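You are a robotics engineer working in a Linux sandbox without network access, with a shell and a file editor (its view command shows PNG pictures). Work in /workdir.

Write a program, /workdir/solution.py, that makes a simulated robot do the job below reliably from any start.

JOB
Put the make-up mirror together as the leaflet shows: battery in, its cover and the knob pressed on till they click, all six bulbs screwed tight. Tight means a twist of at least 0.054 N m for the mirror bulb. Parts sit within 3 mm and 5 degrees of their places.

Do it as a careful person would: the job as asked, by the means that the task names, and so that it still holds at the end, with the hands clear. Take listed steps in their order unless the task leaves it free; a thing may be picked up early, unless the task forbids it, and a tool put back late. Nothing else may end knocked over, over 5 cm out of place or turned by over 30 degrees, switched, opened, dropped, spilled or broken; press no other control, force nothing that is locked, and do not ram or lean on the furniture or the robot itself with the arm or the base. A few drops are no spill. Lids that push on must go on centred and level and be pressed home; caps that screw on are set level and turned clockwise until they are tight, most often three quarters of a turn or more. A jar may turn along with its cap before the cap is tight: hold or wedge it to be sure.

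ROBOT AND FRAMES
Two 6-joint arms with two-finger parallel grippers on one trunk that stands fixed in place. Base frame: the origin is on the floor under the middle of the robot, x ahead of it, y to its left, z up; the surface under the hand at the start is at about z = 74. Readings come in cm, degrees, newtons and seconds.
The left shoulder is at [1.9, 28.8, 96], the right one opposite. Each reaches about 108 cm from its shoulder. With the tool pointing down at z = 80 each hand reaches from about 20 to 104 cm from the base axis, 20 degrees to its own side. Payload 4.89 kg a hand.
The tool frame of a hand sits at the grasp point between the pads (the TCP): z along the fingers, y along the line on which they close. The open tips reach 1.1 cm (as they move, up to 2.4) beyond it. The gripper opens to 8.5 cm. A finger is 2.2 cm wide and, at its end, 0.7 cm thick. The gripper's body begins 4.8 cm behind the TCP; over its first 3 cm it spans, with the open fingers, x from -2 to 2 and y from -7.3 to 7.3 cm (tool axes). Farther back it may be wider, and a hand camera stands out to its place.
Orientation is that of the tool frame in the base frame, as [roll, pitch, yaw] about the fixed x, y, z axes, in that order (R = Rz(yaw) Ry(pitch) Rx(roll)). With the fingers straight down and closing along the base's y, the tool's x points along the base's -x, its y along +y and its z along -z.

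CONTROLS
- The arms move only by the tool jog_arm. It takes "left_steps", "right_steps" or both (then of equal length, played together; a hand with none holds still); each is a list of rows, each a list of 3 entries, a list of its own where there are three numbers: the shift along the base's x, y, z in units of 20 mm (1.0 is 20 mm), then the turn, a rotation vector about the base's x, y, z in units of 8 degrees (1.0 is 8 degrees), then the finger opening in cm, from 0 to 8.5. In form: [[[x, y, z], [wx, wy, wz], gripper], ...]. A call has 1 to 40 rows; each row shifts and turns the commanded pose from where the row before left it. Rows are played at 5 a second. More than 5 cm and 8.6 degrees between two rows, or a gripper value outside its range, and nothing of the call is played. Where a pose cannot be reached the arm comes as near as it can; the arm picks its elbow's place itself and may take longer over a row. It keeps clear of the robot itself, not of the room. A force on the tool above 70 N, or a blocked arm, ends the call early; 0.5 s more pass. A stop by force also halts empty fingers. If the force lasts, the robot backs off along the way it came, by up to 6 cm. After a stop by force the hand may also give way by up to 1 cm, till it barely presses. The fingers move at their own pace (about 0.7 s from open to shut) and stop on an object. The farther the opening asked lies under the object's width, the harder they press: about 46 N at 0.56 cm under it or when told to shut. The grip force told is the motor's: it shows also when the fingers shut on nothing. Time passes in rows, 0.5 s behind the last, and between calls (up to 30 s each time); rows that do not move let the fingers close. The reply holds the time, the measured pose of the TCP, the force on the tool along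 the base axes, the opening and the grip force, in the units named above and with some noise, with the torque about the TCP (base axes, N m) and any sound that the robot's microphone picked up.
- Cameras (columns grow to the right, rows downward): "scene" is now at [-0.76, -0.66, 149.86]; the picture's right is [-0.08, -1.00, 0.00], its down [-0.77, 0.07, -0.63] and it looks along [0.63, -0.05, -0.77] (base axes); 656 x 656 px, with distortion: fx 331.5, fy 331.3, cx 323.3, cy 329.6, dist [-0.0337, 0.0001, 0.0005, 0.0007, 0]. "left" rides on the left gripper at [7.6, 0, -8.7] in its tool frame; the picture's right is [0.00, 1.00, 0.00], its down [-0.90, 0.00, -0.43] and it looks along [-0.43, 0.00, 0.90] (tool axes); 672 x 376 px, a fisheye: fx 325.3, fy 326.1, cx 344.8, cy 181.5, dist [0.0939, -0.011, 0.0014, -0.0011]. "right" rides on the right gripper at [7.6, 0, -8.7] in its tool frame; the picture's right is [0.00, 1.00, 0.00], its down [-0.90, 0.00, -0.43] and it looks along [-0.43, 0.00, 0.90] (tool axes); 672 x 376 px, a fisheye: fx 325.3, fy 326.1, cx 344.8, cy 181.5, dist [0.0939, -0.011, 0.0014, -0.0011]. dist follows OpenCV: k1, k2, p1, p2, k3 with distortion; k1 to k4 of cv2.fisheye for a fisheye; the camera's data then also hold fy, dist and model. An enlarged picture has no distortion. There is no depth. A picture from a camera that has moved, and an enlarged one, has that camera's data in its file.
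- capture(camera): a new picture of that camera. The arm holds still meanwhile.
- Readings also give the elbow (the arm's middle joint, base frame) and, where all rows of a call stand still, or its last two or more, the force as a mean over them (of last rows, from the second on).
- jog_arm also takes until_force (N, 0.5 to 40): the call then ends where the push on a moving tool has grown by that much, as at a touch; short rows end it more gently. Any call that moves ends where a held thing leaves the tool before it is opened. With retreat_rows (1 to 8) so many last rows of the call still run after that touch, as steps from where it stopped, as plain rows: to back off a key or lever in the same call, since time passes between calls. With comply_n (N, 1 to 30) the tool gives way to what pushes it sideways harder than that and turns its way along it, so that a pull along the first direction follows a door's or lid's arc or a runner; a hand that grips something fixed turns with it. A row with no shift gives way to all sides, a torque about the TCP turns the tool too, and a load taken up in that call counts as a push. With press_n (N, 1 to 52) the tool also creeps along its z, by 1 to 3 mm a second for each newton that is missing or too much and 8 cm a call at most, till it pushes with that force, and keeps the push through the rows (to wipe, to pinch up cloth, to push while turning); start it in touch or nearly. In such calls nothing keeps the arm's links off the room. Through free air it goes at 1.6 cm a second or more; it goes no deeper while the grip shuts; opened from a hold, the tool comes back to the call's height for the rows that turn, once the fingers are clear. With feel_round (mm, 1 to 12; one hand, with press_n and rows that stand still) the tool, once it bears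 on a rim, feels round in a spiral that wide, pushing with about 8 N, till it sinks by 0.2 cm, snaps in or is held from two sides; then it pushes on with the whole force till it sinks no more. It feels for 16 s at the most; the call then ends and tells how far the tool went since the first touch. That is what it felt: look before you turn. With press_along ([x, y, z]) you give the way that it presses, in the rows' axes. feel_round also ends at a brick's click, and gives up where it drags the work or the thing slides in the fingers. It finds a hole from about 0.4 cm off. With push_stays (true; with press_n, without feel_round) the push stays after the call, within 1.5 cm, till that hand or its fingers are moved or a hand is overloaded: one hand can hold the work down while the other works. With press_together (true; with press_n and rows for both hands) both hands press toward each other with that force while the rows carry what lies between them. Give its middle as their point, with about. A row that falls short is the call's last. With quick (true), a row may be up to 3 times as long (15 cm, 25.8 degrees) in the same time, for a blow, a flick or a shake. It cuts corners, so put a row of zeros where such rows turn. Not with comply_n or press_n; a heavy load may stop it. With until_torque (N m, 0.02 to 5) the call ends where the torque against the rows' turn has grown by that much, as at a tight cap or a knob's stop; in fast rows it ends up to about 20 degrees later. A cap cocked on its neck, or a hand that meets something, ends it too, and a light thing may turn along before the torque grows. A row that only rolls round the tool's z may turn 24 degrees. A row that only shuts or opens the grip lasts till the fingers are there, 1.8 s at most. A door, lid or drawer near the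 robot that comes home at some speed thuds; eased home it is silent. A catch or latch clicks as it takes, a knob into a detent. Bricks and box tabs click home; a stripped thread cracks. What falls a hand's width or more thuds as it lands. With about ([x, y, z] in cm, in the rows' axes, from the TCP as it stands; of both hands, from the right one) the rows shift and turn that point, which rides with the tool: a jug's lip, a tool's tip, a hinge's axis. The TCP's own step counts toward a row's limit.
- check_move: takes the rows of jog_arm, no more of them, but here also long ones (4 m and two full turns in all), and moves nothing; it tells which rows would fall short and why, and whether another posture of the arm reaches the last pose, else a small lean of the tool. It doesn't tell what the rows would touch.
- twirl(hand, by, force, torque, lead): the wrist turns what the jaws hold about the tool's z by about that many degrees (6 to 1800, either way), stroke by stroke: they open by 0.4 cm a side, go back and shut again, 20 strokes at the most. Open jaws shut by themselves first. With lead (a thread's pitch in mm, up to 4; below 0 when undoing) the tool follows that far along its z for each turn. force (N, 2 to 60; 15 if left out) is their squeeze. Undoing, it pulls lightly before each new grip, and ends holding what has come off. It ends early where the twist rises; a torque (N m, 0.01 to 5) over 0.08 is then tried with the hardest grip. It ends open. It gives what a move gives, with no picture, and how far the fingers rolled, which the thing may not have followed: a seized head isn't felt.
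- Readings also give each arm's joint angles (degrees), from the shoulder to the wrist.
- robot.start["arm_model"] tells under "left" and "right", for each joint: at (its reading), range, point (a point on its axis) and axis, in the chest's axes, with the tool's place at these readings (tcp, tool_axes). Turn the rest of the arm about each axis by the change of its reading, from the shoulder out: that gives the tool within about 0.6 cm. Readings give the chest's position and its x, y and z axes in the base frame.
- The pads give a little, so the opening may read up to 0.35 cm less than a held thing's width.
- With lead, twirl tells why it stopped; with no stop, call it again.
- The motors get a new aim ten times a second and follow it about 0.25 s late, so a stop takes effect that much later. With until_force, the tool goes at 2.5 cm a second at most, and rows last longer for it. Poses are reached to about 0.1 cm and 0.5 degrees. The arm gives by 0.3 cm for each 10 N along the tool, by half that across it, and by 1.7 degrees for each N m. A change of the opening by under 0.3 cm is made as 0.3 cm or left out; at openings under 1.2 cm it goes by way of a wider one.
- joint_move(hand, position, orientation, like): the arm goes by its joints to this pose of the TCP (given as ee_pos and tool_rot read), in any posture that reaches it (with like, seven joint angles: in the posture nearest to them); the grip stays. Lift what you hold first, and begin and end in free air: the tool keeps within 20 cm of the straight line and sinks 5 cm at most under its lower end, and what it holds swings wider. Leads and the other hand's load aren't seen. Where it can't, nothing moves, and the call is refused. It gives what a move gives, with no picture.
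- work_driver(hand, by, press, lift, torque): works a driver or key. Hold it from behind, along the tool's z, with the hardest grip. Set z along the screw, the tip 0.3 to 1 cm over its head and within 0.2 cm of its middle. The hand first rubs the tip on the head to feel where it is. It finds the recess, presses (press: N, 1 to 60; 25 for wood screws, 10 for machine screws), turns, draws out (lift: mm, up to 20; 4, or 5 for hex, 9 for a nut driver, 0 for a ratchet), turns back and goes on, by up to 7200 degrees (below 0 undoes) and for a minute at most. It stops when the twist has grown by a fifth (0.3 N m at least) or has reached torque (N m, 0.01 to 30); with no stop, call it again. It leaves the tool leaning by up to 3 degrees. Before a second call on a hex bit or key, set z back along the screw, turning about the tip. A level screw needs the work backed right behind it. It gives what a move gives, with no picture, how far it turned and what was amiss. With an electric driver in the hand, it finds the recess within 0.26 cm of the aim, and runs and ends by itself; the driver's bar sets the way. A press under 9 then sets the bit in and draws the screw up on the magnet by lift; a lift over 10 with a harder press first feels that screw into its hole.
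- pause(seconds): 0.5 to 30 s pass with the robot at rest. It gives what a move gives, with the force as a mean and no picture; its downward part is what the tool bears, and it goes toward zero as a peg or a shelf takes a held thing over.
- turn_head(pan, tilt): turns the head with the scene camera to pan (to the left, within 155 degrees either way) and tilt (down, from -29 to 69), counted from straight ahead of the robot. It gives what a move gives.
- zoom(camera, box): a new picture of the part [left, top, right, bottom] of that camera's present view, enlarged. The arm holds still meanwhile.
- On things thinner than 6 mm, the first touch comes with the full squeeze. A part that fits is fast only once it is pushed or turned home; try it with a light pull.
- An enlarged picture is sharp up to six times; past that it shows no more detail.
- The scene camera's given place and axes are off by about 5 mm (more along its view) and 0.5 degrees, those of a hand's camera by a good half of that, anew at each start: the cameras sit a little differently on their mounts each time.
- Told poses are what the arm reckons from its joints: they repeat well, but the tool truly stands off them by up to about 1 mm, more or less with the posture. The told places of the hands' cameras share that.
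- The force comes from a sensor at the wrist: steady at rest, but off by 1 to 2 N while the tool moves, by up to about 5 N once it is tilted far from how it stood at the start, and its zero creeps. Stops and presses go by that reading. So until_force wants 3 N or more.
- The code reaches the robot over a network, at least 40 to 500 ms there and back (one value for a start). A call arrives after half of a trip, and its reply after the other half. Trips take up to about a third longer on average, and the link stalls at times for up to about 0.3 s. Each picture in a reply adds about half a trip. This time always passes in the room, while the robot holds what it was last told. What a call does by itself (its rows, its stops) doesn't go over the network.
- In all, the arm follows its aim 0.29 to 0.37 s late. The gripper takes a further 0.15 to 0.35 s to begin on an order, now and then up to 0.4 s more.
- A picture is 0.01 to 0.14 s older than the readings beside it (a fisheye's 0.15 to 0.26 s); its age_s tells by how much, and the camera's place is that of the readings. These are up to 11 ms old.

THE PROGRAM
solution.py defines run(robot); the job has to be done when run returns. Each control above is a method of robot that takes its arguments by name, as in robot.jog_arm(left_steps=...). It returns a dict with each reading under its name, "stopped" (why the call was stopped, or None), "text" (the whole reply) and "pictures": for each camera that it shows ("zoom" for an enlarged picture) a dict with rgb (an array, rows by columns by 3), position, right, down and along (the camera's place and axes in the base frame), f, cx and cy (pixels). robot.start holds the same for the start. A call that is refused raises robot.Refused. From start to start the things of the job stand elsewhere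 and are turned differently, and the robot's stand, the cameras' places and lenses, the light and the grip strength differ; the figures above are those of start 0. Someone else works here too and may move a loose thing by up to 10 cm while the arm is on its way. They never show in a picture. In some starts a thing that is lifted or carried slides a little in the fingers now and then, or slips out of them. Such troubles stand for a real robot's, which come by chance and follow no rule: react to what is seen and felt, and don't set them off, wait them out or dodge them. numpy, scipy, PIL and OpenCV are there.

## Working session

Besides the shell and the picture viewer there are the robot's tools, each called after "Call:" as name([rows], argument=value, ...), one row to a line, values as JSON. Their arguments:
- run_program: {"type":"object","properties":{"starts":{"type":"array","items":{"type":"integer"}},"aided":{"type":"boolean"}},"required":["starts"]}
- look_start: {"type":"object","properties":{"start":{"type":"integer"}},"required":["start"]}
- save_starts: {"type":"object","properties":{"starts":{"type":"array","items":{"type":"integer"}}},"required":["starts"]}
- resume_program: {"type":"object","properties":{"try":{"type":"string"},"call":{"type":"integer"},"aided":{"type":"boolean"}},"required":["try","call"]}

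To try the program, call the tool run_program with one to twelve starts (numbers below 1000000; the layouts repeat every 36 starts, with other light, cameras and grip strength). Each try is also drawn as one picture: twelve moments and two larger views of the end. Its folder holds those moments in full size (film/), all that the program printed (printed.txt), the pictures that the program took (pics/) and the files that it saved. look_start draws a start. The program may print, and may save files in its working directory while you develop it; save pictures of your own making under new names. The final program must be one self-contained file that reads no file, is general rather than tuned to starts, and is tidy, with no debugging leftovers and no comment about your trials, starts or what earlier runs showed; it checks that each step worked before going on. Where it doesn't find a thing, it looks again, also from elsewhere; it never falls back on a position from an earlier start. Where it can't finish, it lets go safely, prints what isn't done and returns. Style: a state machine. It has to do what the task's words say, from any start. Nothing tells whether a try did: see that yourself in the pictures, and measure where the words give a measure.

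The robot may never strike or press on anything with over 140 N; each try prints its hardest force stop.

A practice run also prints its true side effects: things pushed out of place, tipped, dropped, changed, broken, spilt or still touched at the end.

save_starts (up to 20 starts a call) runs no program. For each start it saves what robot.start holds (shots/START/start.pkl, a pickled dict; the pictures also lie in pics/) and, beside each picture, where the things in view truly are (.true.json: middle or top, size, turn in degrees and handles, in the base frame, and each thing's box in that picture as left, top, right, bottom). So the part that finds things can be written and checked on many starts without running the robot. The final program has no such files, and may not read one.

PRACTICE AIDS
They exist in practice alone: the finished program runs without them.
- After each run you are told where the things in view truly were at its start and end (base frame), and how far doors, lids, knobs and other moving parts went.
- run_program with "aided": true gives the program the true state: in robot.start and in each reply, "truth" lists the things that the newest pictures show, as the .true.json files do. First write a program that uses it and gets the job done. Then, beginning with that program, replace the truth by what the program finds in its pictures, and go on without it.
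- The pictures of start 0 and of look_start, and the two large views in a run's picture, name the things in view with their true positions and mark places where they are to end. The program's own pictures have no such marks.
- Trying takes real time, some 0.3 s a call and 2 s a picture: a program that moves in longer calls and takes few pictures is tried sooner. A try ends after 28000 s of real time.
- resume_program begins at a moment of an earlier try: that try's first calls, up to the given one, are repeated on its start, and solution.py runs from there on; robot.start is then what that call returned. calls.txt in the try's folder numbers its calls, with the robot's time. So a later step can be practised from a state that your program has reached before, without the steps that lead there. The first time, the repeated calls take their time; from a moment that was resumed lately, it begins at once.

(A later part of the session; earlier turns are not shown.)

```bash
cd /workdir && cat dev/e4.py dev/rect.py dev/sheet.py dev/pp.sh; cat shots/0/pics/*scene.true.json | head -c 5000
```

```text
def jpath(b,h,qa,qb,g=None):
    n=int(np.abs(np.array(qb)-qa).max()/3)+2; rows=[]
    p0,R0=b.pose(h)
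    for t in np.linspace(0,1,n)[1:]:
        p,R,_=fk(h,qa+(np.array(qb)-qa)*t)
        rows.append([((p-p0)/2).tolist(),(Rot.from_matrix(R@R0.T).as_rotvec(degrees=True)/8).tolist(),b.g[h]]); p0,R0=p,R
    for i in range(0,len(rows),40): b.call('jog_arm',**{h+'_steps':rows[i:i+40]})
    b.show(h,'jpath %s'%np.round(qb,1))
def chk(b,h,p,R,tag=''):
    p0,R0=b.pose(h)
    r=b.robot.check_move(**{h+'_steps':[[((p-p0)/2).tolist(),(Rot.from_matrix(R@R0.T).as_rotvec(degrees=True)/8).tolist(),b.g[h]]]})
    print(tag,p,ik(h,p,R,True),r['text'][:300])
def run(robot):
    b=B(robot); h='left'
    b.move('right',[45,-35,105])
    # through the wrist singularity by rows
    qb=ik(h,np.array([48,58,104.]),frame([1,0,0],UP),True); print(qb)
    jpath(b,h,q6(b.r,h),qb)
    for y in (50.2,65.8):
        for z in (102.7,94.9,87.1):
            for x in (48,46,44):
                chk(b,h,np.array([x,y,z]),frame([1,0,0],UP))
    for y in (25.8,10.2):
        for z in (87.1,):
            for x in (43,41,39):
                chk(b,h,np.array([x,y,z]),frame([1,0,0],UP))
    b.cap('scene')
    jpath(b,h,q6(b.r,h),ik(h,np.array([48,20,100.]),down(180),False))
    # look at the left gripper from the right hand
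    for az in (180,90):
      b.move(h,[48,20,100],down(az))
      p,R=lookpose([48,20,106],38,90,35); b.move('right',p,R)
      for g in (8.5,3.4):
        grip(b,h,g); q=b.zoom('right',[205,41,485,321]); q['other']=b.pose(h)
    b.save()
import pickle,cv2,numpy as np
def proj(p,X):
    d=np.asarray(X,float)-p['position']
    x=d@p['right']; y=d@p['down']; z=d@p['along']
    if p.get('model')=='fisheye':
        r=np.hypot(x,y); th=np.arctan2(r,z); k=p['dist']; td=th*(1+k[0]*th**2+k[1]*th**4+k[2]*th**6+k[3]*th**8)
        s=td/np.maximum(r,1e-9); return np.stack([p['f']*x*s+p['cx'],p['fy']*y*s+p['cy']],-1)
    return np.stack([p['f']*x/z+p['cx'],p.get('fy',p['f'])*y/z+p['cy']],-1)
def rect(p,o,ex,ey,x0,x1,y0,y1,s,grid=1.0,gain=1.5):
    xs=x0+(np.arange(int((x1-x0)*s)))/s; ys=y1-(np.arange(int((y1-y0)*s)))/s
    X,Y=np.meshgrid(xs,ys); W=np.asarray(o)+X[...,None]*ex+Y[...,None]*ey
    uv=proj(p,W).astype(np.float32)
    im=cv2.remap(p['rgb'][:,:,::-1],uv[...,0],uv[...,1],cv2.INTER_CUBIC)
    im=np.clip(255*(im/255.)**(1/gain),0,255).astype(np.uint8)
    ov=im.copy()
    for x in np.arange(np.ceil(x0/grid)*grid,x1,grid):
        u=int(round((x-x0)*s)); cv2.line(ov,(u,0),(u,im.shape[0]),(0,255,255),1); cv2.putText(im,'%g'%x,(u+2,12),0,.4,(0,0,255))
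    for y in np.arange(np.ceil(y0/grid)*grid,y1,grid):
        v=int(round((y1-y)*s)); cv2.line(ov,(0,v),(im.shape[1],v),(0,255,255),1); cv2.putText(im,'%g'%y,(2,v-2),0,.4,(0,0,255))
    return cv2.addWeighted(im,.75,ov,.25,0)
def tri(obs):
    A=np.zeros((3,3));b=np.zeros(3);rs=[]
    for p,(u,v) in obs:
        d=p['along']+(u-p['cx'])/p['f']*p['right']+(v-p['cy'])/p['f']*p['down']; d/=np.linalg.norm(d)
        M=np.eye(3)-np.outer(d,d);A+=M;b+=M@p['position'];rs.append((M,p['position']))
    X=np.linalg.solve(A,b); return X,[np.linalg.norm(M@(X-c)) for M,c in rs]
import sys,pickle,cv2,numpy as np
P=pickle.load(open(sys.argv[1]+'/pics.pkl','rb'))
idx=eval(sys.argv[2]) if len(sys.argv)>2 else range(len(P))
nc=int(sys.argv[3]) if len(sys.argv)>3 else 4
S=int(sys.argv[4]) if len(sys.argv)>4 else 400
ims=[]
for i in idx:
    a=P[i]['rgb'][:,:,::-1]; k=S/max(a.shape[:2]); a=cv2.resize(a,None,fx=k,fy=k,interpolation=cv2.INTER_AREA)
    a=(255*(a/255.)**.75).astype(np.uint8)
    o=np.zeros((S,S,3),np.uint8); o[:a.shape[0],:a.shape[1]]=a[:S,:S]; cv2.putText(o,str(i),(5,20),0,.7,(0,255,255),2); ims.append(o)
while len(ims)%nc: ims.append(np.zeros_like(ims[0]))
cv2.imwrite('/workdir/v1.png',np.vstack([np.hstack(ims[i:i+nc]) for i in range(0,len(ims),nc)]))
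#!/bin/bash
# compact print of a run's log
sed -e "s/\"[a-z]* joints allow a turn about the tool's z of: [^\"]*\",\? \?//" -e '/^ *>> \[\]$/d' -e '/^zoom /d' -e 's/ None \[\]$//' "$1/printed.txt"
{"time_s": 0.0, "things": [{"name": "mirror battery", "centre": [73.4, 12.6, 75.8], "size": [6.2, 3.2, 2.0], "yaw": -20.0, "tilt": 0, "foot_top_z": [74.8, 76.8], "box": [249, 292, 266, 312]}, {"name": "mirror frame", "centre": [93.7, 23.0, 78.7], "size": [20.0, 30.0, 3.0], "yaw": -135.0, "tilt": 0, "foot_top_z": [77.2, 80.2], "box": [188, 227, 279, 284]}, {"name": "battery cover", "centre": [54.2, -5.1, 76.0], "size": [7.7, 4.7, 2.5], "yaw": 63.0, "tilt": 0, "foot_top_z": [74.8, 77.3], "box": [303, 336, 334, 361]}, {"name": "dimmer knob", "centre": [55.9, 8.2, 75.3], "size": [2.6, 2.6, 1.7], "yaw": -31.0, "tilt": 28, "foot_top_z": [73.9, 76.8], "box": [265, 342, 276, 353]}, {"name": "mirror bulb", "centre": [65.7, -3.1, 76.5], "size": [3.4, 3.4, 5.5], "yaw": 74.0, "tilt": 90, "foot_top_z": [74.1, 78.9], "box": [304, 307, 316, 324]}, {"name": "mirror bulb", "centre": [43.4, -13.9, 75.7], "size": [3.4, 3.4, 5.5], "yaw": 101.0, "tilt": 90, "foot_top_z": [74.0, 77.4], "box": [345, 373, 367, 386]}, {"name": "mirror bulb", "centre": [64.8, -18.2, 76.5], "size": [3.4, 3.4, 5.5], "yaw": 159.0, "tilt": 90, "foot_top_z": [74.5, 78.5], "box": [350, 311, 370, 322]}, {"name": "mirror bulb", "centre": [79.9, -11.0, 76.5], "size": [3.4, 3.4, 5.5], "yaw": -134.0, "tilt": 90, "foot_top_z": [74.2, 78.8], "box": [324, 276, 338, 289]}, {"name": "mirror bulb", "centre": [70.7, -28.5, 75.5], "size": [3.4, 3.4, 5.5], "yaw": -7.0, "tilt": 69, "foot_top_z": [72.7, 78.4], "box": [382, 298, 394, 309]}, {"name": "mirror bulb", "centre": [51.7, -28.6, 75.5], "size": [3.4, 3.4, 5.5], "yaw": -32.0, "tilt": 69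, "foot_top_z": [72.6, 78.5], "box": [393, 346, 415, 358]}, {"name": "mirror parts board", "centre": [77.4, 6.0, 76.0], "size": [72.0, 32.0, 4.0], "yaw": -135.0, "tilt": 0, "foot_top_z": [74.0, 78.0], "box": [173, 251, 401, 393]}, {"name": "mirror foot", "centre": [79.6, 2.5, 77.4], "size": [20.0, 13.5, 5.2], "yaw": -135.0, "tilt": 0, "foot_top_z": [74.8, 80.0], "box": [256, 265, 324, 314]}, {"name": "mirror leaflet", "centre": [101.0, -12.6, 87.3], "size": [42.0, 19.3, 26.5], "yaw": -133.0, "tilt": 0, "foot_top_z": [74.0, 100.5], "box": [271, 157, 399, 288]}]}
```

```bash
cd /workdir && ls shots/0 shots/0/pics runs/00*/ && python3 - <<'E'
import pickle
s=pickle.load(open('shots/0/start.pkl','rb'))
for k,v in s.items():
    if k=='pictures':
        for c,p in v.items(): print(c,{a:(b if a!='rgb' else b.shape) for a,b in p.items()})
    else: print(k,str(v)[:600])
E
```

```text
runs/002_start0/:
calls.txt
film
film.png
pics
printed.txt
solution.py

runs/003_start0/:
calls.txt
film
film.png
pics
pics.pkl
printed.txt
solution.py

runs/004_start2/:
pics

runs/005_start2/:
calls.txt
film
film.png
pics
pics.pkl
printed.txt
solution.py

runs/006_start2/:
calls.txt
film
film.png
pics
pics.pkl
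printed.txt
solution.py

runs/007_start12/:
calls.txt
film
film.png
pics
pics.pkl
printed.txt
solution.py

runs/008_start13/:
calls.txt
film
film.png
pics
pics.pkl
printed.txt
solution.py

shots/0:
pics
start.pkl

shots/0/pics:
000_left.json
000_left.png
000_left.true.json
000_right.json
000_right.png
000_right.true.json
000_scene.json
000_scene.png
000_scene.true.json
stopped None
text clock: 0.0
left_ee_pos: [54.6, 12.89, 107.27]
left_tool_rot: [-180.0, 0.0, -180.0]
left_ft_force: [0.0, 0.0, 0.0]
left_wrist_torque: [0.0, 0.0, 0.0]
left_opening: 8.53
left_gripper_force: 0.3
left_joint angles: [17.2, 8.6, 0.0, 91.0, 99.6, 90.0, 17.3]
left_elbow: [11.91, 39.41, 137.99]
right_ee_pos: [66.68, -29.03, 103.93]
right_tool_rot: [179.9, 0.0, 180.0]
right_ft_force: [0.0, 0.0, 0.0]
right_wrist_torque: [0.0, 0.0, 0.0]
right_opening: 8.53
right_gripper_force: 0.0
right_joint angles: [-0.4, 16.9, 0.0, 85.7, 102.6, 89.9, -0.4]
right_elbow: [18.31, -41.39, 136.71]
chest position: [-0.02, -0
clock 0.0
left_ee_pos [54.6, 12.89, 107.27]
left_tool_rot [-180.0, 0.0, -180.0]
left_ft_force [0.0, 0.0, 0.0]
left_wrist_torque [0.0, 0.0, 0.0]
left_opening 8.53
left_gripper_force 0.3
left_joint angles [17.2, 8.6, 0.0, 91.0, 99.6, 90.0, 17.3]
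left_elbow [11.91, 39.41, 137.99]
right_ee_pos [66.68, -29.03, 103.93]
right_tool_rot [179.9, 0.0, 180.0]
right_ft_force [0.0, 0.0, 0.0]
right_wrist_torque [0.0, 0.0, 0.0]
right_opening 8.53
right_gripper_force 0.0
right_joint angles [-0.4, 16.9, 0.0, 85.7, 102.6, 89.9, -0.4]
right_elbow [18.31, -41.39, 136.71]
chest position [-0.02, -0.01, 96.01]
chest axes [[1.0, -0.0002, 0.0], [0.0002, 1.0, 0.0], [0.0, 0.0, 1.0]]
head pan, tilt [-4.8, 50.6]
scene {'position': array([ -0.76,  -0.66, 149.86]), 'right': array([-0.0846, -0.9964,  0.    ]), 'down': array([-0.7698,  0.0653, -0.6349]), 'along': array([ 0.6327, -0.0537, -0.7726]), 'f': 331.5, 'cx': 323.3, 'cy': 329.6, 'fy': 331.3, 'dist': array([-0.0337,  0.0001,  0.0005,  0.0007,  0.    ]), 'model': 'radial', 'age_s': 0.036, 'rgb': (656, 656, 3)}
right {'position': array([ 59.13, -29.02, 112.6 ]), 'right': array([-0.    ,  1.    ,  0.0015]), 'down': array([ 9.031e-01, -6.000e-04,  4.293e-01]), 'along': array([ 0.4293,  0.0012, -0.9031]), 'f': 325.3, 'cx': 344.8, 'cy': 181.5, 'fy': 326.1, 'dist': array([ 0.0939, -0.011 ,  0.0014, -0.0011]), 'model': 'fisheye', 'age_s': 0.161, 'rgb': (376, 672, 3)}
left {'position': array([ 47.  ,  12.9 , 115.85]), 'right': array([-6.e-04,  1.e+00,  4.e-04]), 'down': array([9.032e-01, 3.000e-04, 4.292e-01]), 'along': array([ 4.292e-01,  5.000e-04, -9.032e-01]), 'f': 325.3, 'cx': 344.8, 'cy': 181.5, 'fy': 326.1, 'dist': array([ 0.0939, -0.011 ,  0.0014, -0.0011]), 'model': 'fisheye', 'age_s': 0.237, 'rgb': (376, 672, 3)}
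arm_model {'left': {'at': [17.24, 8.65, 0.0, 90.98, 99.61, 90.01, 17.29], 'range': [[-170.0, 170.0], [-95.0, 112.0], [0.0, 0.0], [2.0, 164.0], [-66.0, 273.0], [-170.0, 170.0], [-175.0, 175.0]], 'point': [[6.0, 42.0, 0.0], [1.91, 28.82, 0.0], [1.91, 28.82, 0.0], [11.89, 39.44, 42.02], [48.81, 27.98, 35.46], [45.04, 15.85, 35.46], [54.59, 12.89, 25.46]], 'axis': [[0.0, 0.0, -1.0], [0.2964, 0.9551, 0.0], [0.0, 0.0, 0.0], [0.2964, 0.9551, 0.0], [-0.2964, -0.9551, 0.0], [0.9551, -0.2964, -0.0003], [0.0003, -0.0002, 1.0]], 'slides': [False, False, False, False, False, False, False], 'tcp': [54.58, 12.89, 11.2
```

View /workdir/start0/pics/000_scene.png

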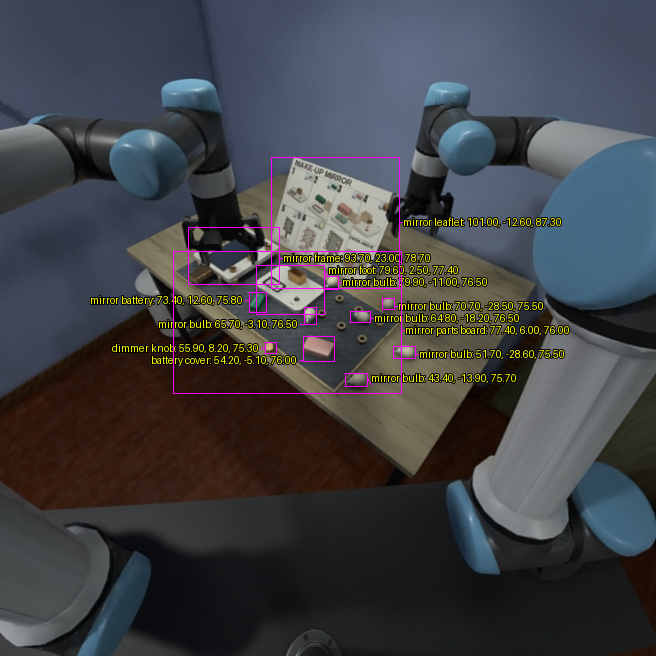

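View /workdir/sheet0.png

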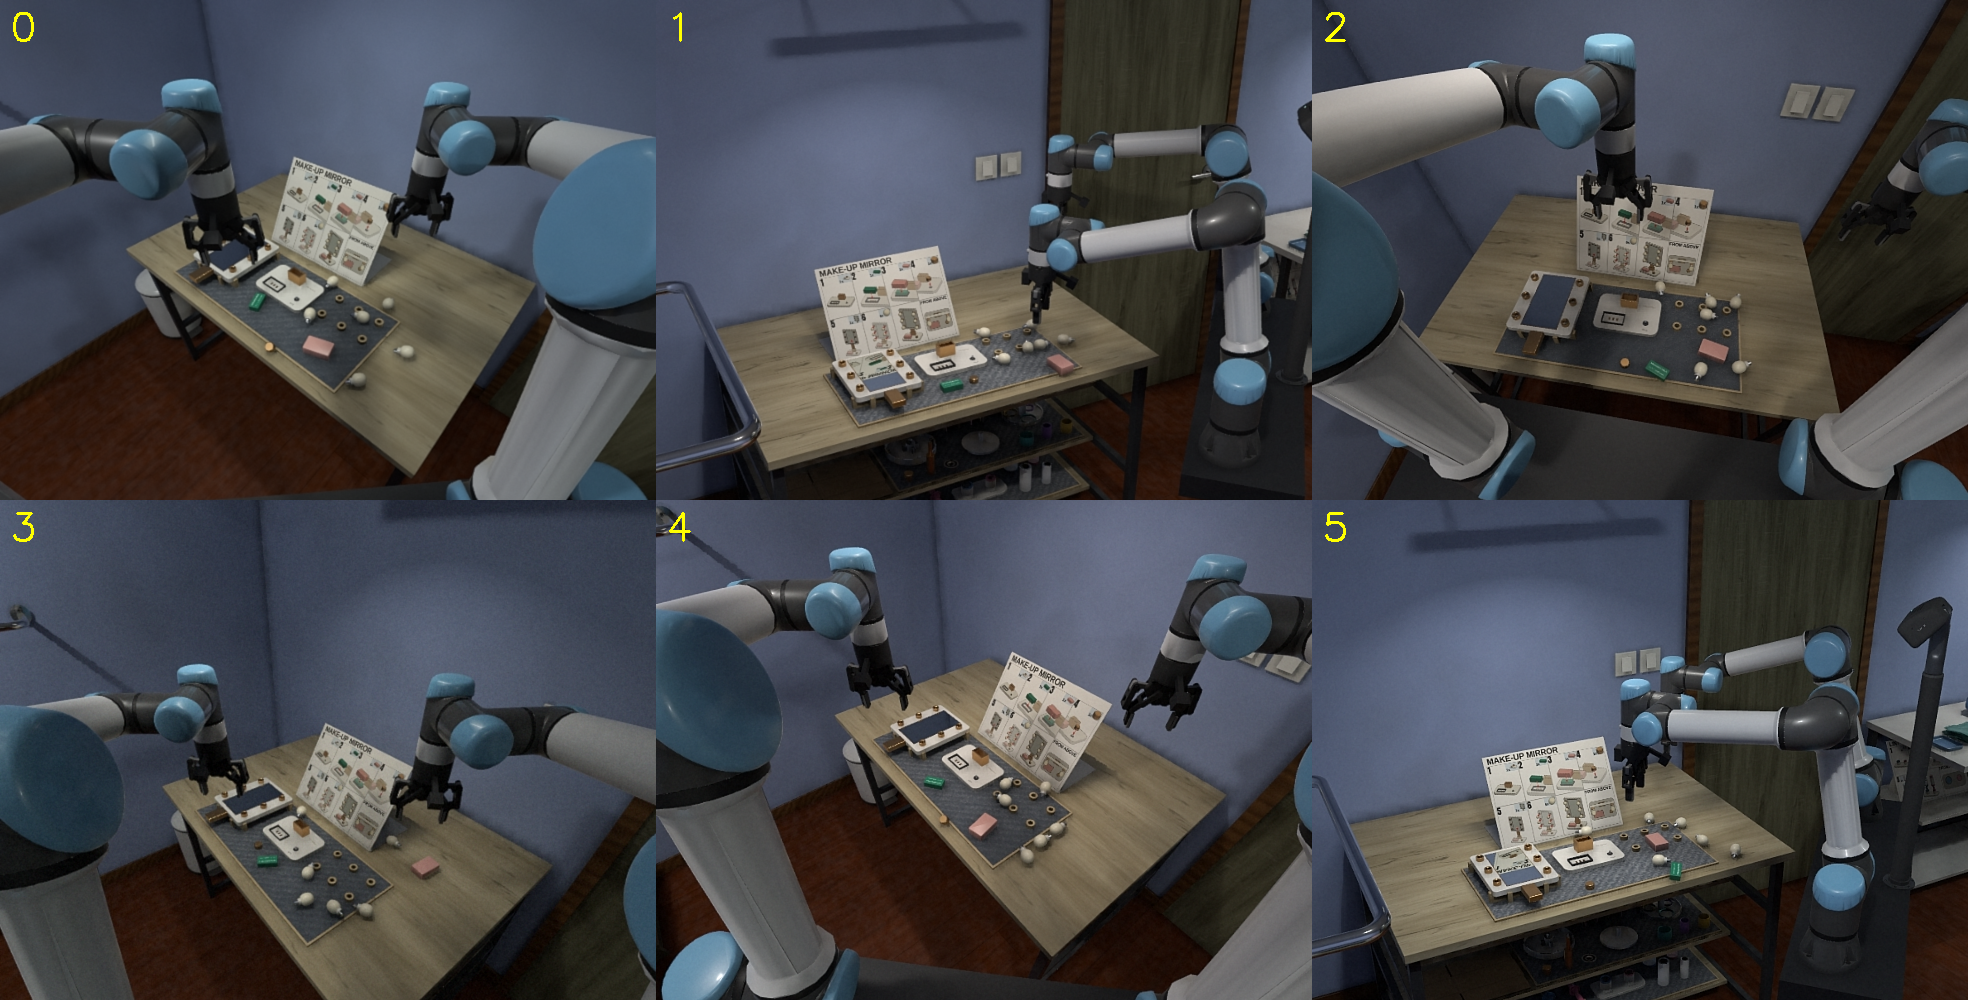

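```bash
cd /workdir && cat > dev/lay.py <<'E'
import json,glob,pickle,numpy as np
def truth(s):
    out={}
    best=[]
    for f in glob.glob('/workdir/shots/%d/pics/*.true.json'%s):
        for t in json.load(open(f))['things']:
            if not any(u['name']==t['name'] and np.allclose(u['centre'],t['centre'],atol=.05) for u in best): best.append(t)
    return best
if __name__=='__main__':
  for s in range(20):
    T=truth(s); f=[t for t in T if t['name']=='mirror foot'][0]
    a=np.radians(f['yaw']); R=np.array([[np.cos(a),-np.sin(a)],[np.sin(a),np.cos(a)]])
    st=pickle.load(open('shots/%d/start.pkl'%s,'rb'))
    L=lambda t:'(%.0f,%.0f|%d,%d)'%(*((np.array(t['centre'][:2])-f['centre'][:2])@R),(t['yaw']-f['yaw']+180)%360-180,t['tilt'])
    print(s,f['centre'][:2],f['yaw'],'head' if 'head pan, tilt' in st else 'room',' '.join(t['name'].split()[-1][:3]+L(t) for t in T if t['name'] not in('mirror foot','mirror parts board','mirror frame')))
    print('     L',st['left_ee_pos'],st['left_tool_rot'],'R',st['right_ee_pos'],st['right_tool_rot'])
E
python3 dev/lay.py
```

```text
0 [79.6, 2.5] -135.0 head bat(-3,-12|115,0) cov(23,-13|-162,0) kno(13,-21|104,28) bul(14,-6|-151,90) bul(37,-14|-124,90) bul(25,4|-66,90) bul(9,10|1,90) bul(28,16|128,69) bul(42,2|103,69) lea(-4,26|2,0)
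     L [54.6, 12.89, 107.27] [-180.0, 0.0, -180.0] R [66.68, -29.03, 103.93] [179.9, 0.0, 180.0]
1 [90.2, 13.1] -135.0 room bat(-6,-14|-3,0) cov(28,-18|-85,0) kno(1,-13|-61,0) bul(14,-7|-124,90) bul(25,-4|158,90) bul(30,-5|81,90) bul(16,11|46,90) bul(39,-4|53,90) bul(33,9|-82,90)
     L [59.21, 24.69, 102.12] [180.0, 0.0, -180.0] R [66.99, -25.23, 107.47] [179.9, 0.1, 180.0]
2 [49.5, 13.0] -90.0 head bat(11,-18|-24,0) cov(26,-9|-15,0) kno(2,-17|-89,0) bul(23,-16|-18,90) bul(34,-13|120,90) bul(25,3|83,90) bul(9,11|28,93) bul(25,9|-157,90) bul(34,10|-16,90) lea(-0,26|-1,0)
     L [53.96, 15.16, 107.94] [-180.0, 0.0, 180.0] R [65.74, -45.41, 100.74] [180.0, 0.0, -180.0]
3 [83.1, 20.1] -135.0 head bat(5,-13|-124,0) cov(36,24|-96,0) kno(-4,-11|-136,0) bul(16,-5|-72,95) bul(23,25|93,90) bul(36,-2|-54,92) bul(-9,9|-145,90) bul(24,-13|167,90) bul(32,-8|-85,90)
     L [68.45, 34.41, 102.9] [-180.0, 0.0, 180.0] R [61.52, -14.38, 104.77] [179.9, 0.0, -180.0]
4 [83.1, 13.1] -135.0 head bat(-1,-15|-145,0) cov(23,-14|-78,0) kno(13,-21|-82,27) bul(19,-2|-45,96) bul(37,-10|167,90) bul(24,11|29,69) bul(14,4|-170,90) bul(37,4|84,90) bul(37,-3|78,90)
     L [68.36, 32.01, 106.56] [-180.0, 0.1, 179.9] R [65.57, -29.49, 107.9] [179.9, 0.0, 179.9]
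5 [83.1, 6.0] -135.0 room bat(19,-20|-123,13) cov(23,-2|88,0) kno(-7,-16|43,0) bul(18,-14|-120,90) bul(37,-6|90,90) bul(42,-18|126,69) bul(5,15|79,90) bul(28,14|151,90) bul(36,6|82,91) lea(-1,26|-1,0)
     L [62.4, 23.31, 108.57] [180.0, 0.0, -179.9] R [67.78, -31.25, 99.33] [-180.0, 0.0, 180.0]
6 [44.5, 18.0] -90.0 head bat(13,-12|10,0) cov(26,-18|-87,0) kno(-18,-15|70,0) bul(8,-18|152,90) bul(24,4|83,90) bul(24,-5|117,90) bul(14,9|77,90) bul(44,-14|136,90) bul(35,14|146,90) lea(5,24|2,0)
     L [67.59, 33.3, 99.3] [180.0, 0.0, -180.0] R [63.25, -23.1, 99.39] [-180.0, 0.0, 180.0]Traceback (most recent call last):
  File "/workdir/dev/lay.py", line 11, in <module>
    T=truth(s); f=[t for t in T if t['name']=='mirror foot'][0]
                  ~~~~~~~~~~~~~~~~~~~~~~~~~~~~~~~~~~~~~~~~~~^^^
IndexError: list index out of range
```

```bash
cd /workdir && python3 dev/sheet.py runs/007_start12 "range(0,12)" 4 480; python3 -c "
import pickle
for r in ('003_start0','005_start2','006_start2','007_start12','008_start13'):
    P=pickle.load(open('runs/%s/pics.pkl'%r,'rb')); print(r,len(P),[p['rgb'].shape[0] for p in P])"
```

```text
003_start0 11 [376, 672, 672, 672, 672, 672, 672, 672, 672, 672, 672]
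005_start2 12 [672, 672, 672, 672, 672, 672, 672, 672, 672, 672, 672, 672]
006_start2 3 [376, 656, 656]
007_start12 12 [672, 672, 672, 672, 672, 672, 672, 672, 672, 672, 672, 672]
008_start13 5 [656, 672, 672, 672, 672]
```

View /workdir/v1.png

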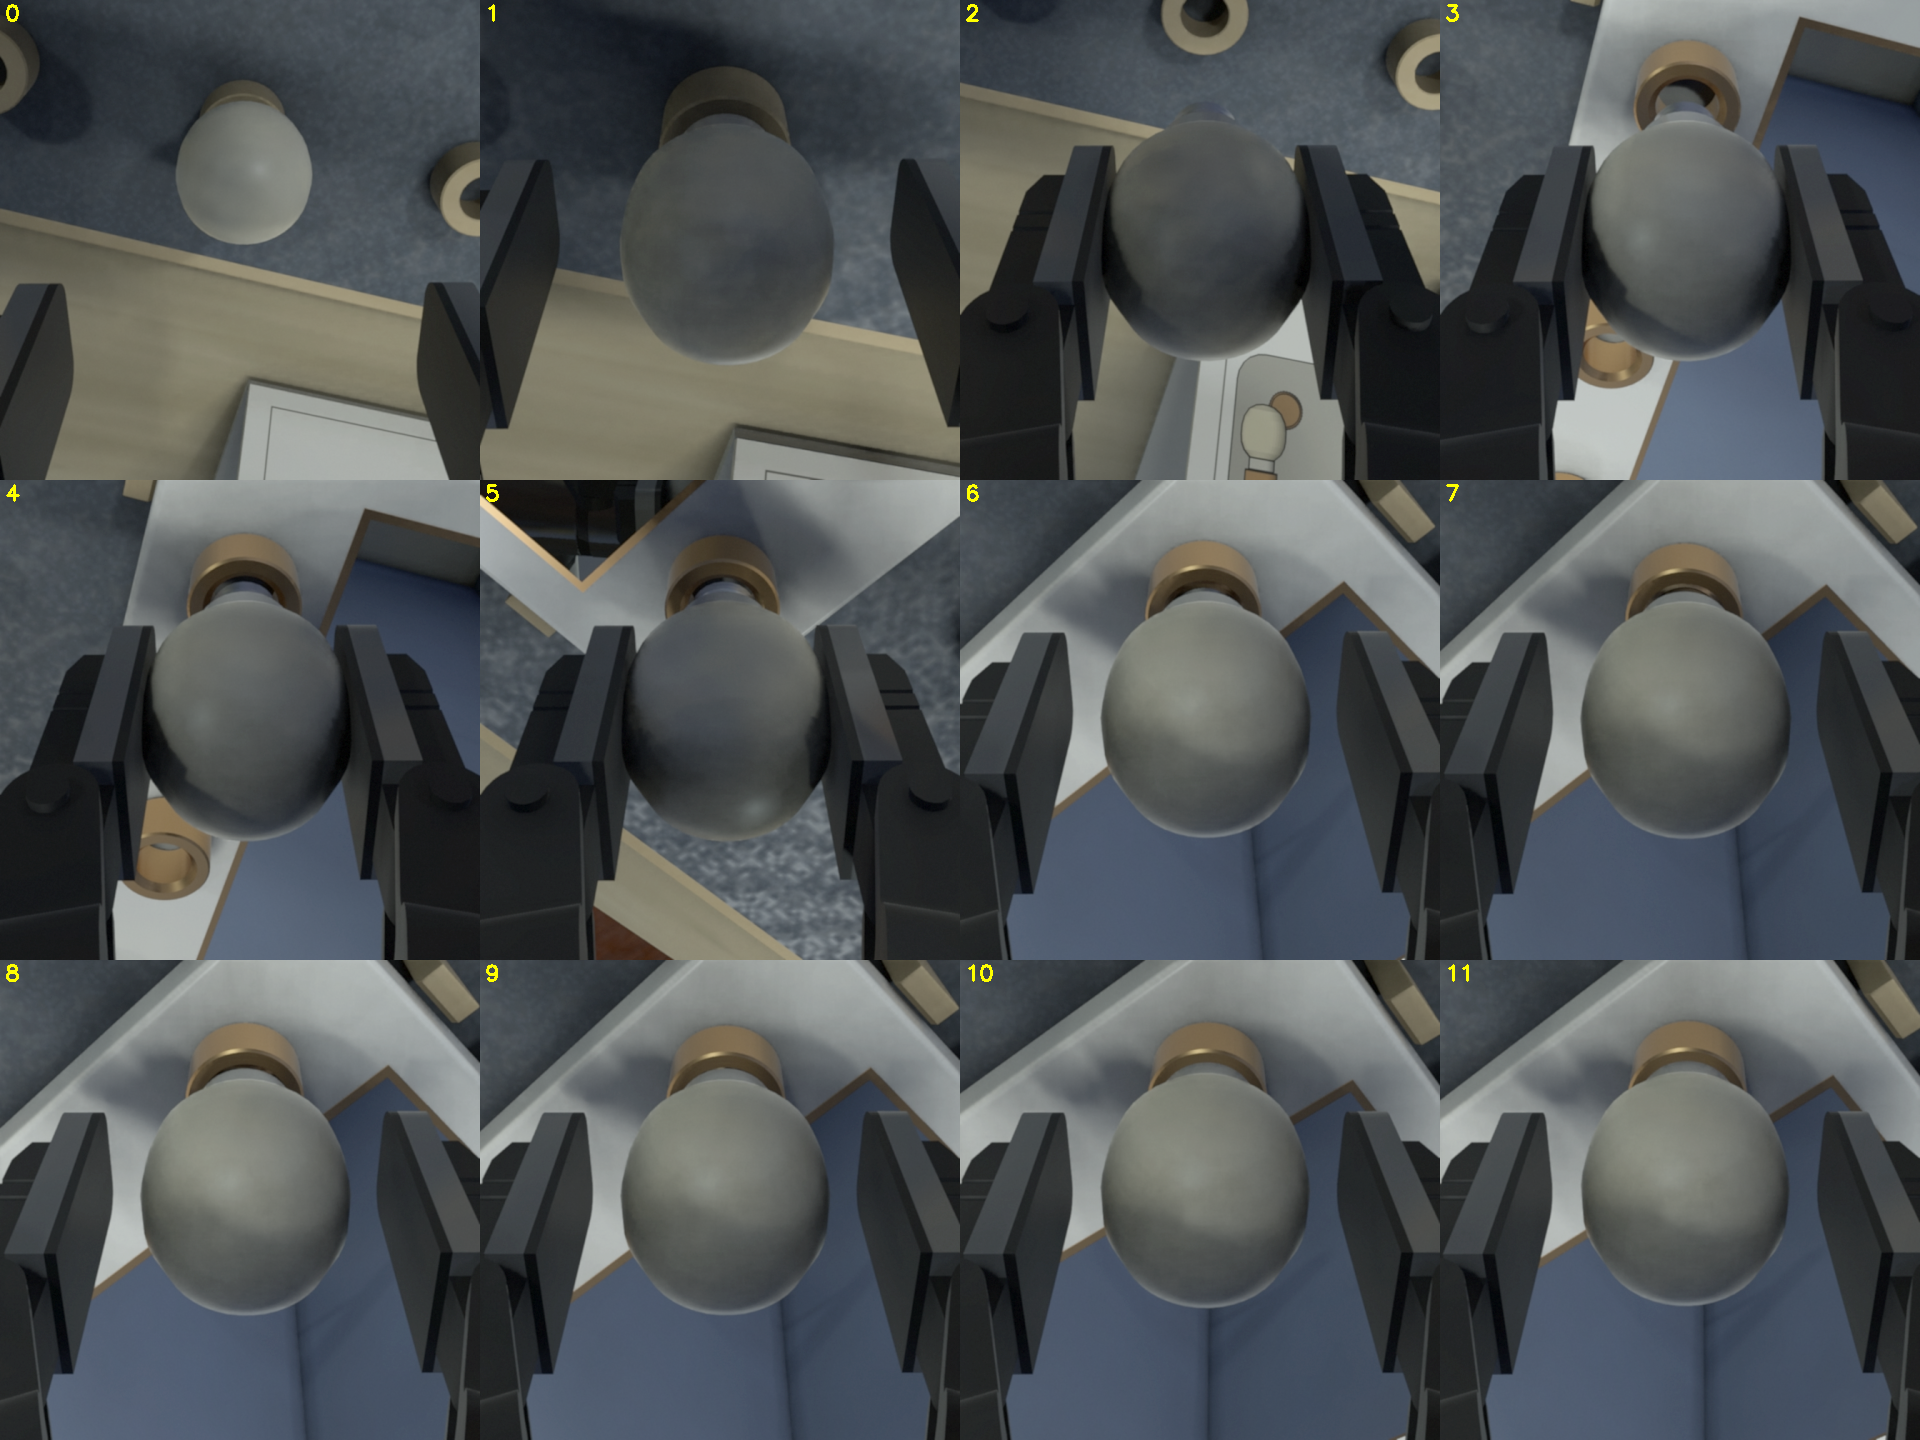

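```bash
cd /workdir && sed -i "s/T=truth(s); f=\[t for t in T if t\['name'\]=='mirror foot'\]\[0\]/T=truth(s); f=[t for t in T if t['name']=='mirror foot']\n    if not f: print(s,'no foot',[(t['name'],t['centre'],t['yaw']) for t in T if 'board' in t['name']]); continue\n    f=f[0]/" dev/lay.py && python3 dev/lay.py | tail -n +15
```

```text
7 no foot []
8 [79.6, 9.5] -135.0 room bat(22,-8|-149,0) cov(33,-13|-1,0) kno(-8,-10|-171,0) bul(8,-15|65,90) bul(29,19|-37,90) bul(27,1|157,69) bul(17,2|75,90) bul(24,23|-79,90) bul(35,4|-89,90)
     L [59.02, 17.44, 104.31] [-180.0, 0.0, 180.0] R [57.34, -23.38, 103.27] [180.0, -0.1, 180.0]
9 [54.5, 18.0] -90.0 room bat(-2,-15|-118,0) cov(35,15|43,6) kno(20,-9|-10,0) bul(14,-8|49,90) bul(36,-5|97,92) bul(37,2|-175,90) bul(-9,10|-16,90) bul(30,20|-132,90) bul(41,-18|122,90) lea(-5,25|0,0)
     L [52.4, 19.84, 109.49] [-180.0, 0.0, -180.0] R [50.78, -23.72, 107.01] [-180.0, 0.0, 180.0]
10 [83.1, 6.0] -135.0 head bat(-4,-19|-114,0) cov(36,-14|65,10) kno(16,-11|-102,0) bul(3,-20|-132,90) bul(23,-13|-170,90) bul(28,10|-152,90) bul(22,10|-151,90) bul(36,21|-107,90) bul(39,-4|64,90)
     L [53.49, 26.01, 100.91] [-180.0, 0.0, 180.0] R [59.86, -28.18, 104.12] [180.0, 0.0, -180.0]
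11 [54.5, 53.0] -90.0 head bat(-3,-19|-44,0) cov(36,-16|62,10) kno(1,-11|-42,0) bul(16,-8|104,90) bul(33,-8|-2,90) bul(31,2|-129,90) bul(5,10|51,90) bul(25,1|18,90) bul(26,-11|-18,90)
     L [41.19, 49.92, 105.38] [180.0, 0.0, 179.9] R [55.98, 3.53, 104.13] [-179.9, 0.0, 179.9]
12 [83.1, 6.0] -135.0 head bat(19,-13|-134,0) cov(27,-10|-57,0) kno(25,-21|-44,32) bul(8,-12|50,90) bul(46,-10|155,90) bul(27,-2|51,90) bul(9,15|127,90) bul(23,7|0,0) bul(42,8|-122,69)
     L [61.35, 16.78, 103.15] [180.0, 0.1, 179.9] R [61.29, -22.04, 101.37] [-180.0, 0.1, -180.0]
13 [49.5, 58.0] -90.0 head bat(16,-11|72,0) cov(24,-16|75,0) kno(-5,-20|-13,0) bul(2,-13|51,90) bul(34,-11|117,90) bul(29,14|-107,90) bul(22,13|66,91) bul(39,10|-1,69) bul(47,-1|-91,69) lea(-11,25|0,0)
     L [47.73, 63.93, 104.52] [-180.0, 0.0, -179.8] R [46.88, 7.09, 106.13] [-180.0, 0.0, -179.9]
14 [49.5, 58.0] -90.0 head bat(9,-11|-132,0) cov(24,-16|104,0) kno(-6,-12|6,0) bul(1,-16|-152,90) bul(28,3|-156,90) bul(36,-9|-24,91) bul(19,3|157,90) bul(38,0|11,69) bul(33,22|-117,90) lea(-3,26|-3,0)
     L [41.13, 49.93, 108.57] [-180.0, 0.0, 180.0] R [56.04, 1.75, 102.93] [180.0, 0.1, 180.0]
15 [90.2, 13.1] -135.0 head bat(-2,-17|-171,0) cov(37,14|102,0) kno(-2,-10|-140,0) bul(-10,-17|-160,90) bul(42,-11|121,69) bul(46,5|6,90) bul(15,13|20,92) bul(28,3|-18,90) bul(37,-1|-95,90)
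     L [69.86, 34.09, 99.22] [179.9, 0.1, 179.8] R [58.67, -17.42, 103.62] [-179.9, 0.0, 179.9]
16 [79.6, 2.5] -135.0 head bat(-11,-17|-94,0) cov(27,15|167,8) kno(19,-9|-119,0) bul(19,-14|154,90) bul(26,-16|-28,90) bul(36,-1|94,92) bul(18,14|103,65) bul(26,8|164,90) bul(29,-11|-106,90) lea(-1,26|0,0)
     L [53.21, 17.51, 107.76] [-180.0, 0.0, 180.0] R [67.35, -31.76, 107.66] [179.9, 0.1, 179.9]
17 [44.5, 18.0] -90.0 head bat(8,-13|-16,0) cov(25,-9|-69,0) kno(0,-16|-57,0) bul(13,-4|117,90) bul(25,14|135,90) bul(37,-8|-40,90) bul(18,10|-107,90) bul(37,4|24,69) bul(46,-16|-150,69) lea(-10,25|3,0)
     L [62.68, 26.64, 105.65] [-180.0, 0.0, 180.0] R [63.48, -26.4, 103.35] [180.0, 0.0, -180.0]
18 [83.1, 13.1] -135.0 head bat(2,-13|-75,0) cov(28,-10|-4,0) kno(-4,-17|142,0) bul(13,-13|53,90) bul(34,6|-123,90) bul(27,-3|-143,90) bul(-2,11|-144,90) bul(33,-3|162,90) bul(31,13|-143,90)
     L [66.91, 36.81, 102.81] [-179.9, 0.0, 179.9] R [61.73, -17.13, 106.79] [-180.0, 0.0, -180.0]
19 [83.1, -1.1] -135.0 head bat(-11,-14|53,0) cov(37,-13|124,7) kno(2,-11|-43,0) bul(8,-21|-169,88) bul(40,8|-29,70) bul(27,-2|22,90) bul(-6,10|-82,90) bul(24,-15|-112,90) bul(34,-0|-156,90) lea(1,26|0,0)
     L [67.5, 28.58, 100.46] [-180.0, 0.0, -180.0] R [67.24, -33.78, 99.79] [180.0, 0.0, 179.9]
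```

```bash
cd /workdir && python3 dev/sheet.py runs/008_start13 "[1,2,3,4]" 4 480 && cp v1.png v2.png && python3 dev/sheet.py runs/005_start2 "range(12)" 4 440 && python3 - <<'E'
import sys; sys.path.insert(0,'dev')
from lay import truth
for s in range(20):
    print(s,[(t['centre'][2]) for t in truth(s) if t['name'] in('mirror foot','mirror frame','mirror parts board')],end='; ')
E
```

```text
0 [78.7, 76.0, 77.4]; 1 [78.7, 76.0, 77.4]; 2 [78.7, 77.4, 76.0]; 3 [78.7, 76.0, 77.4]; 4 [78.7, 76.0, 77.4]; 5 [78.7, 76.0, 77.4]; 6 [78.7, 77.4, 76.0]; 7 [78.7]; 8 [78.7, 76.0, 77.4]; 9 [78.7, 77.4, 76.0]; 10 [78.7, 76.0, 77.4]; 11 [78.7, 77.4, 76.0]; 12 [78.7, 76.0, 77.4]; 13 [78.7, 77.4, 76.0]; 14 [78.7, 77.4, 76.0]; 15 [78.7, 76.0, 77.4]; 16 [78.7, 76.0, 77.4]; 17 [78.7, 77.4, 76.0]; 18 [78.7, 76.0, 77.4]; 19 [78.7, 76.0, 77.4]; 
```

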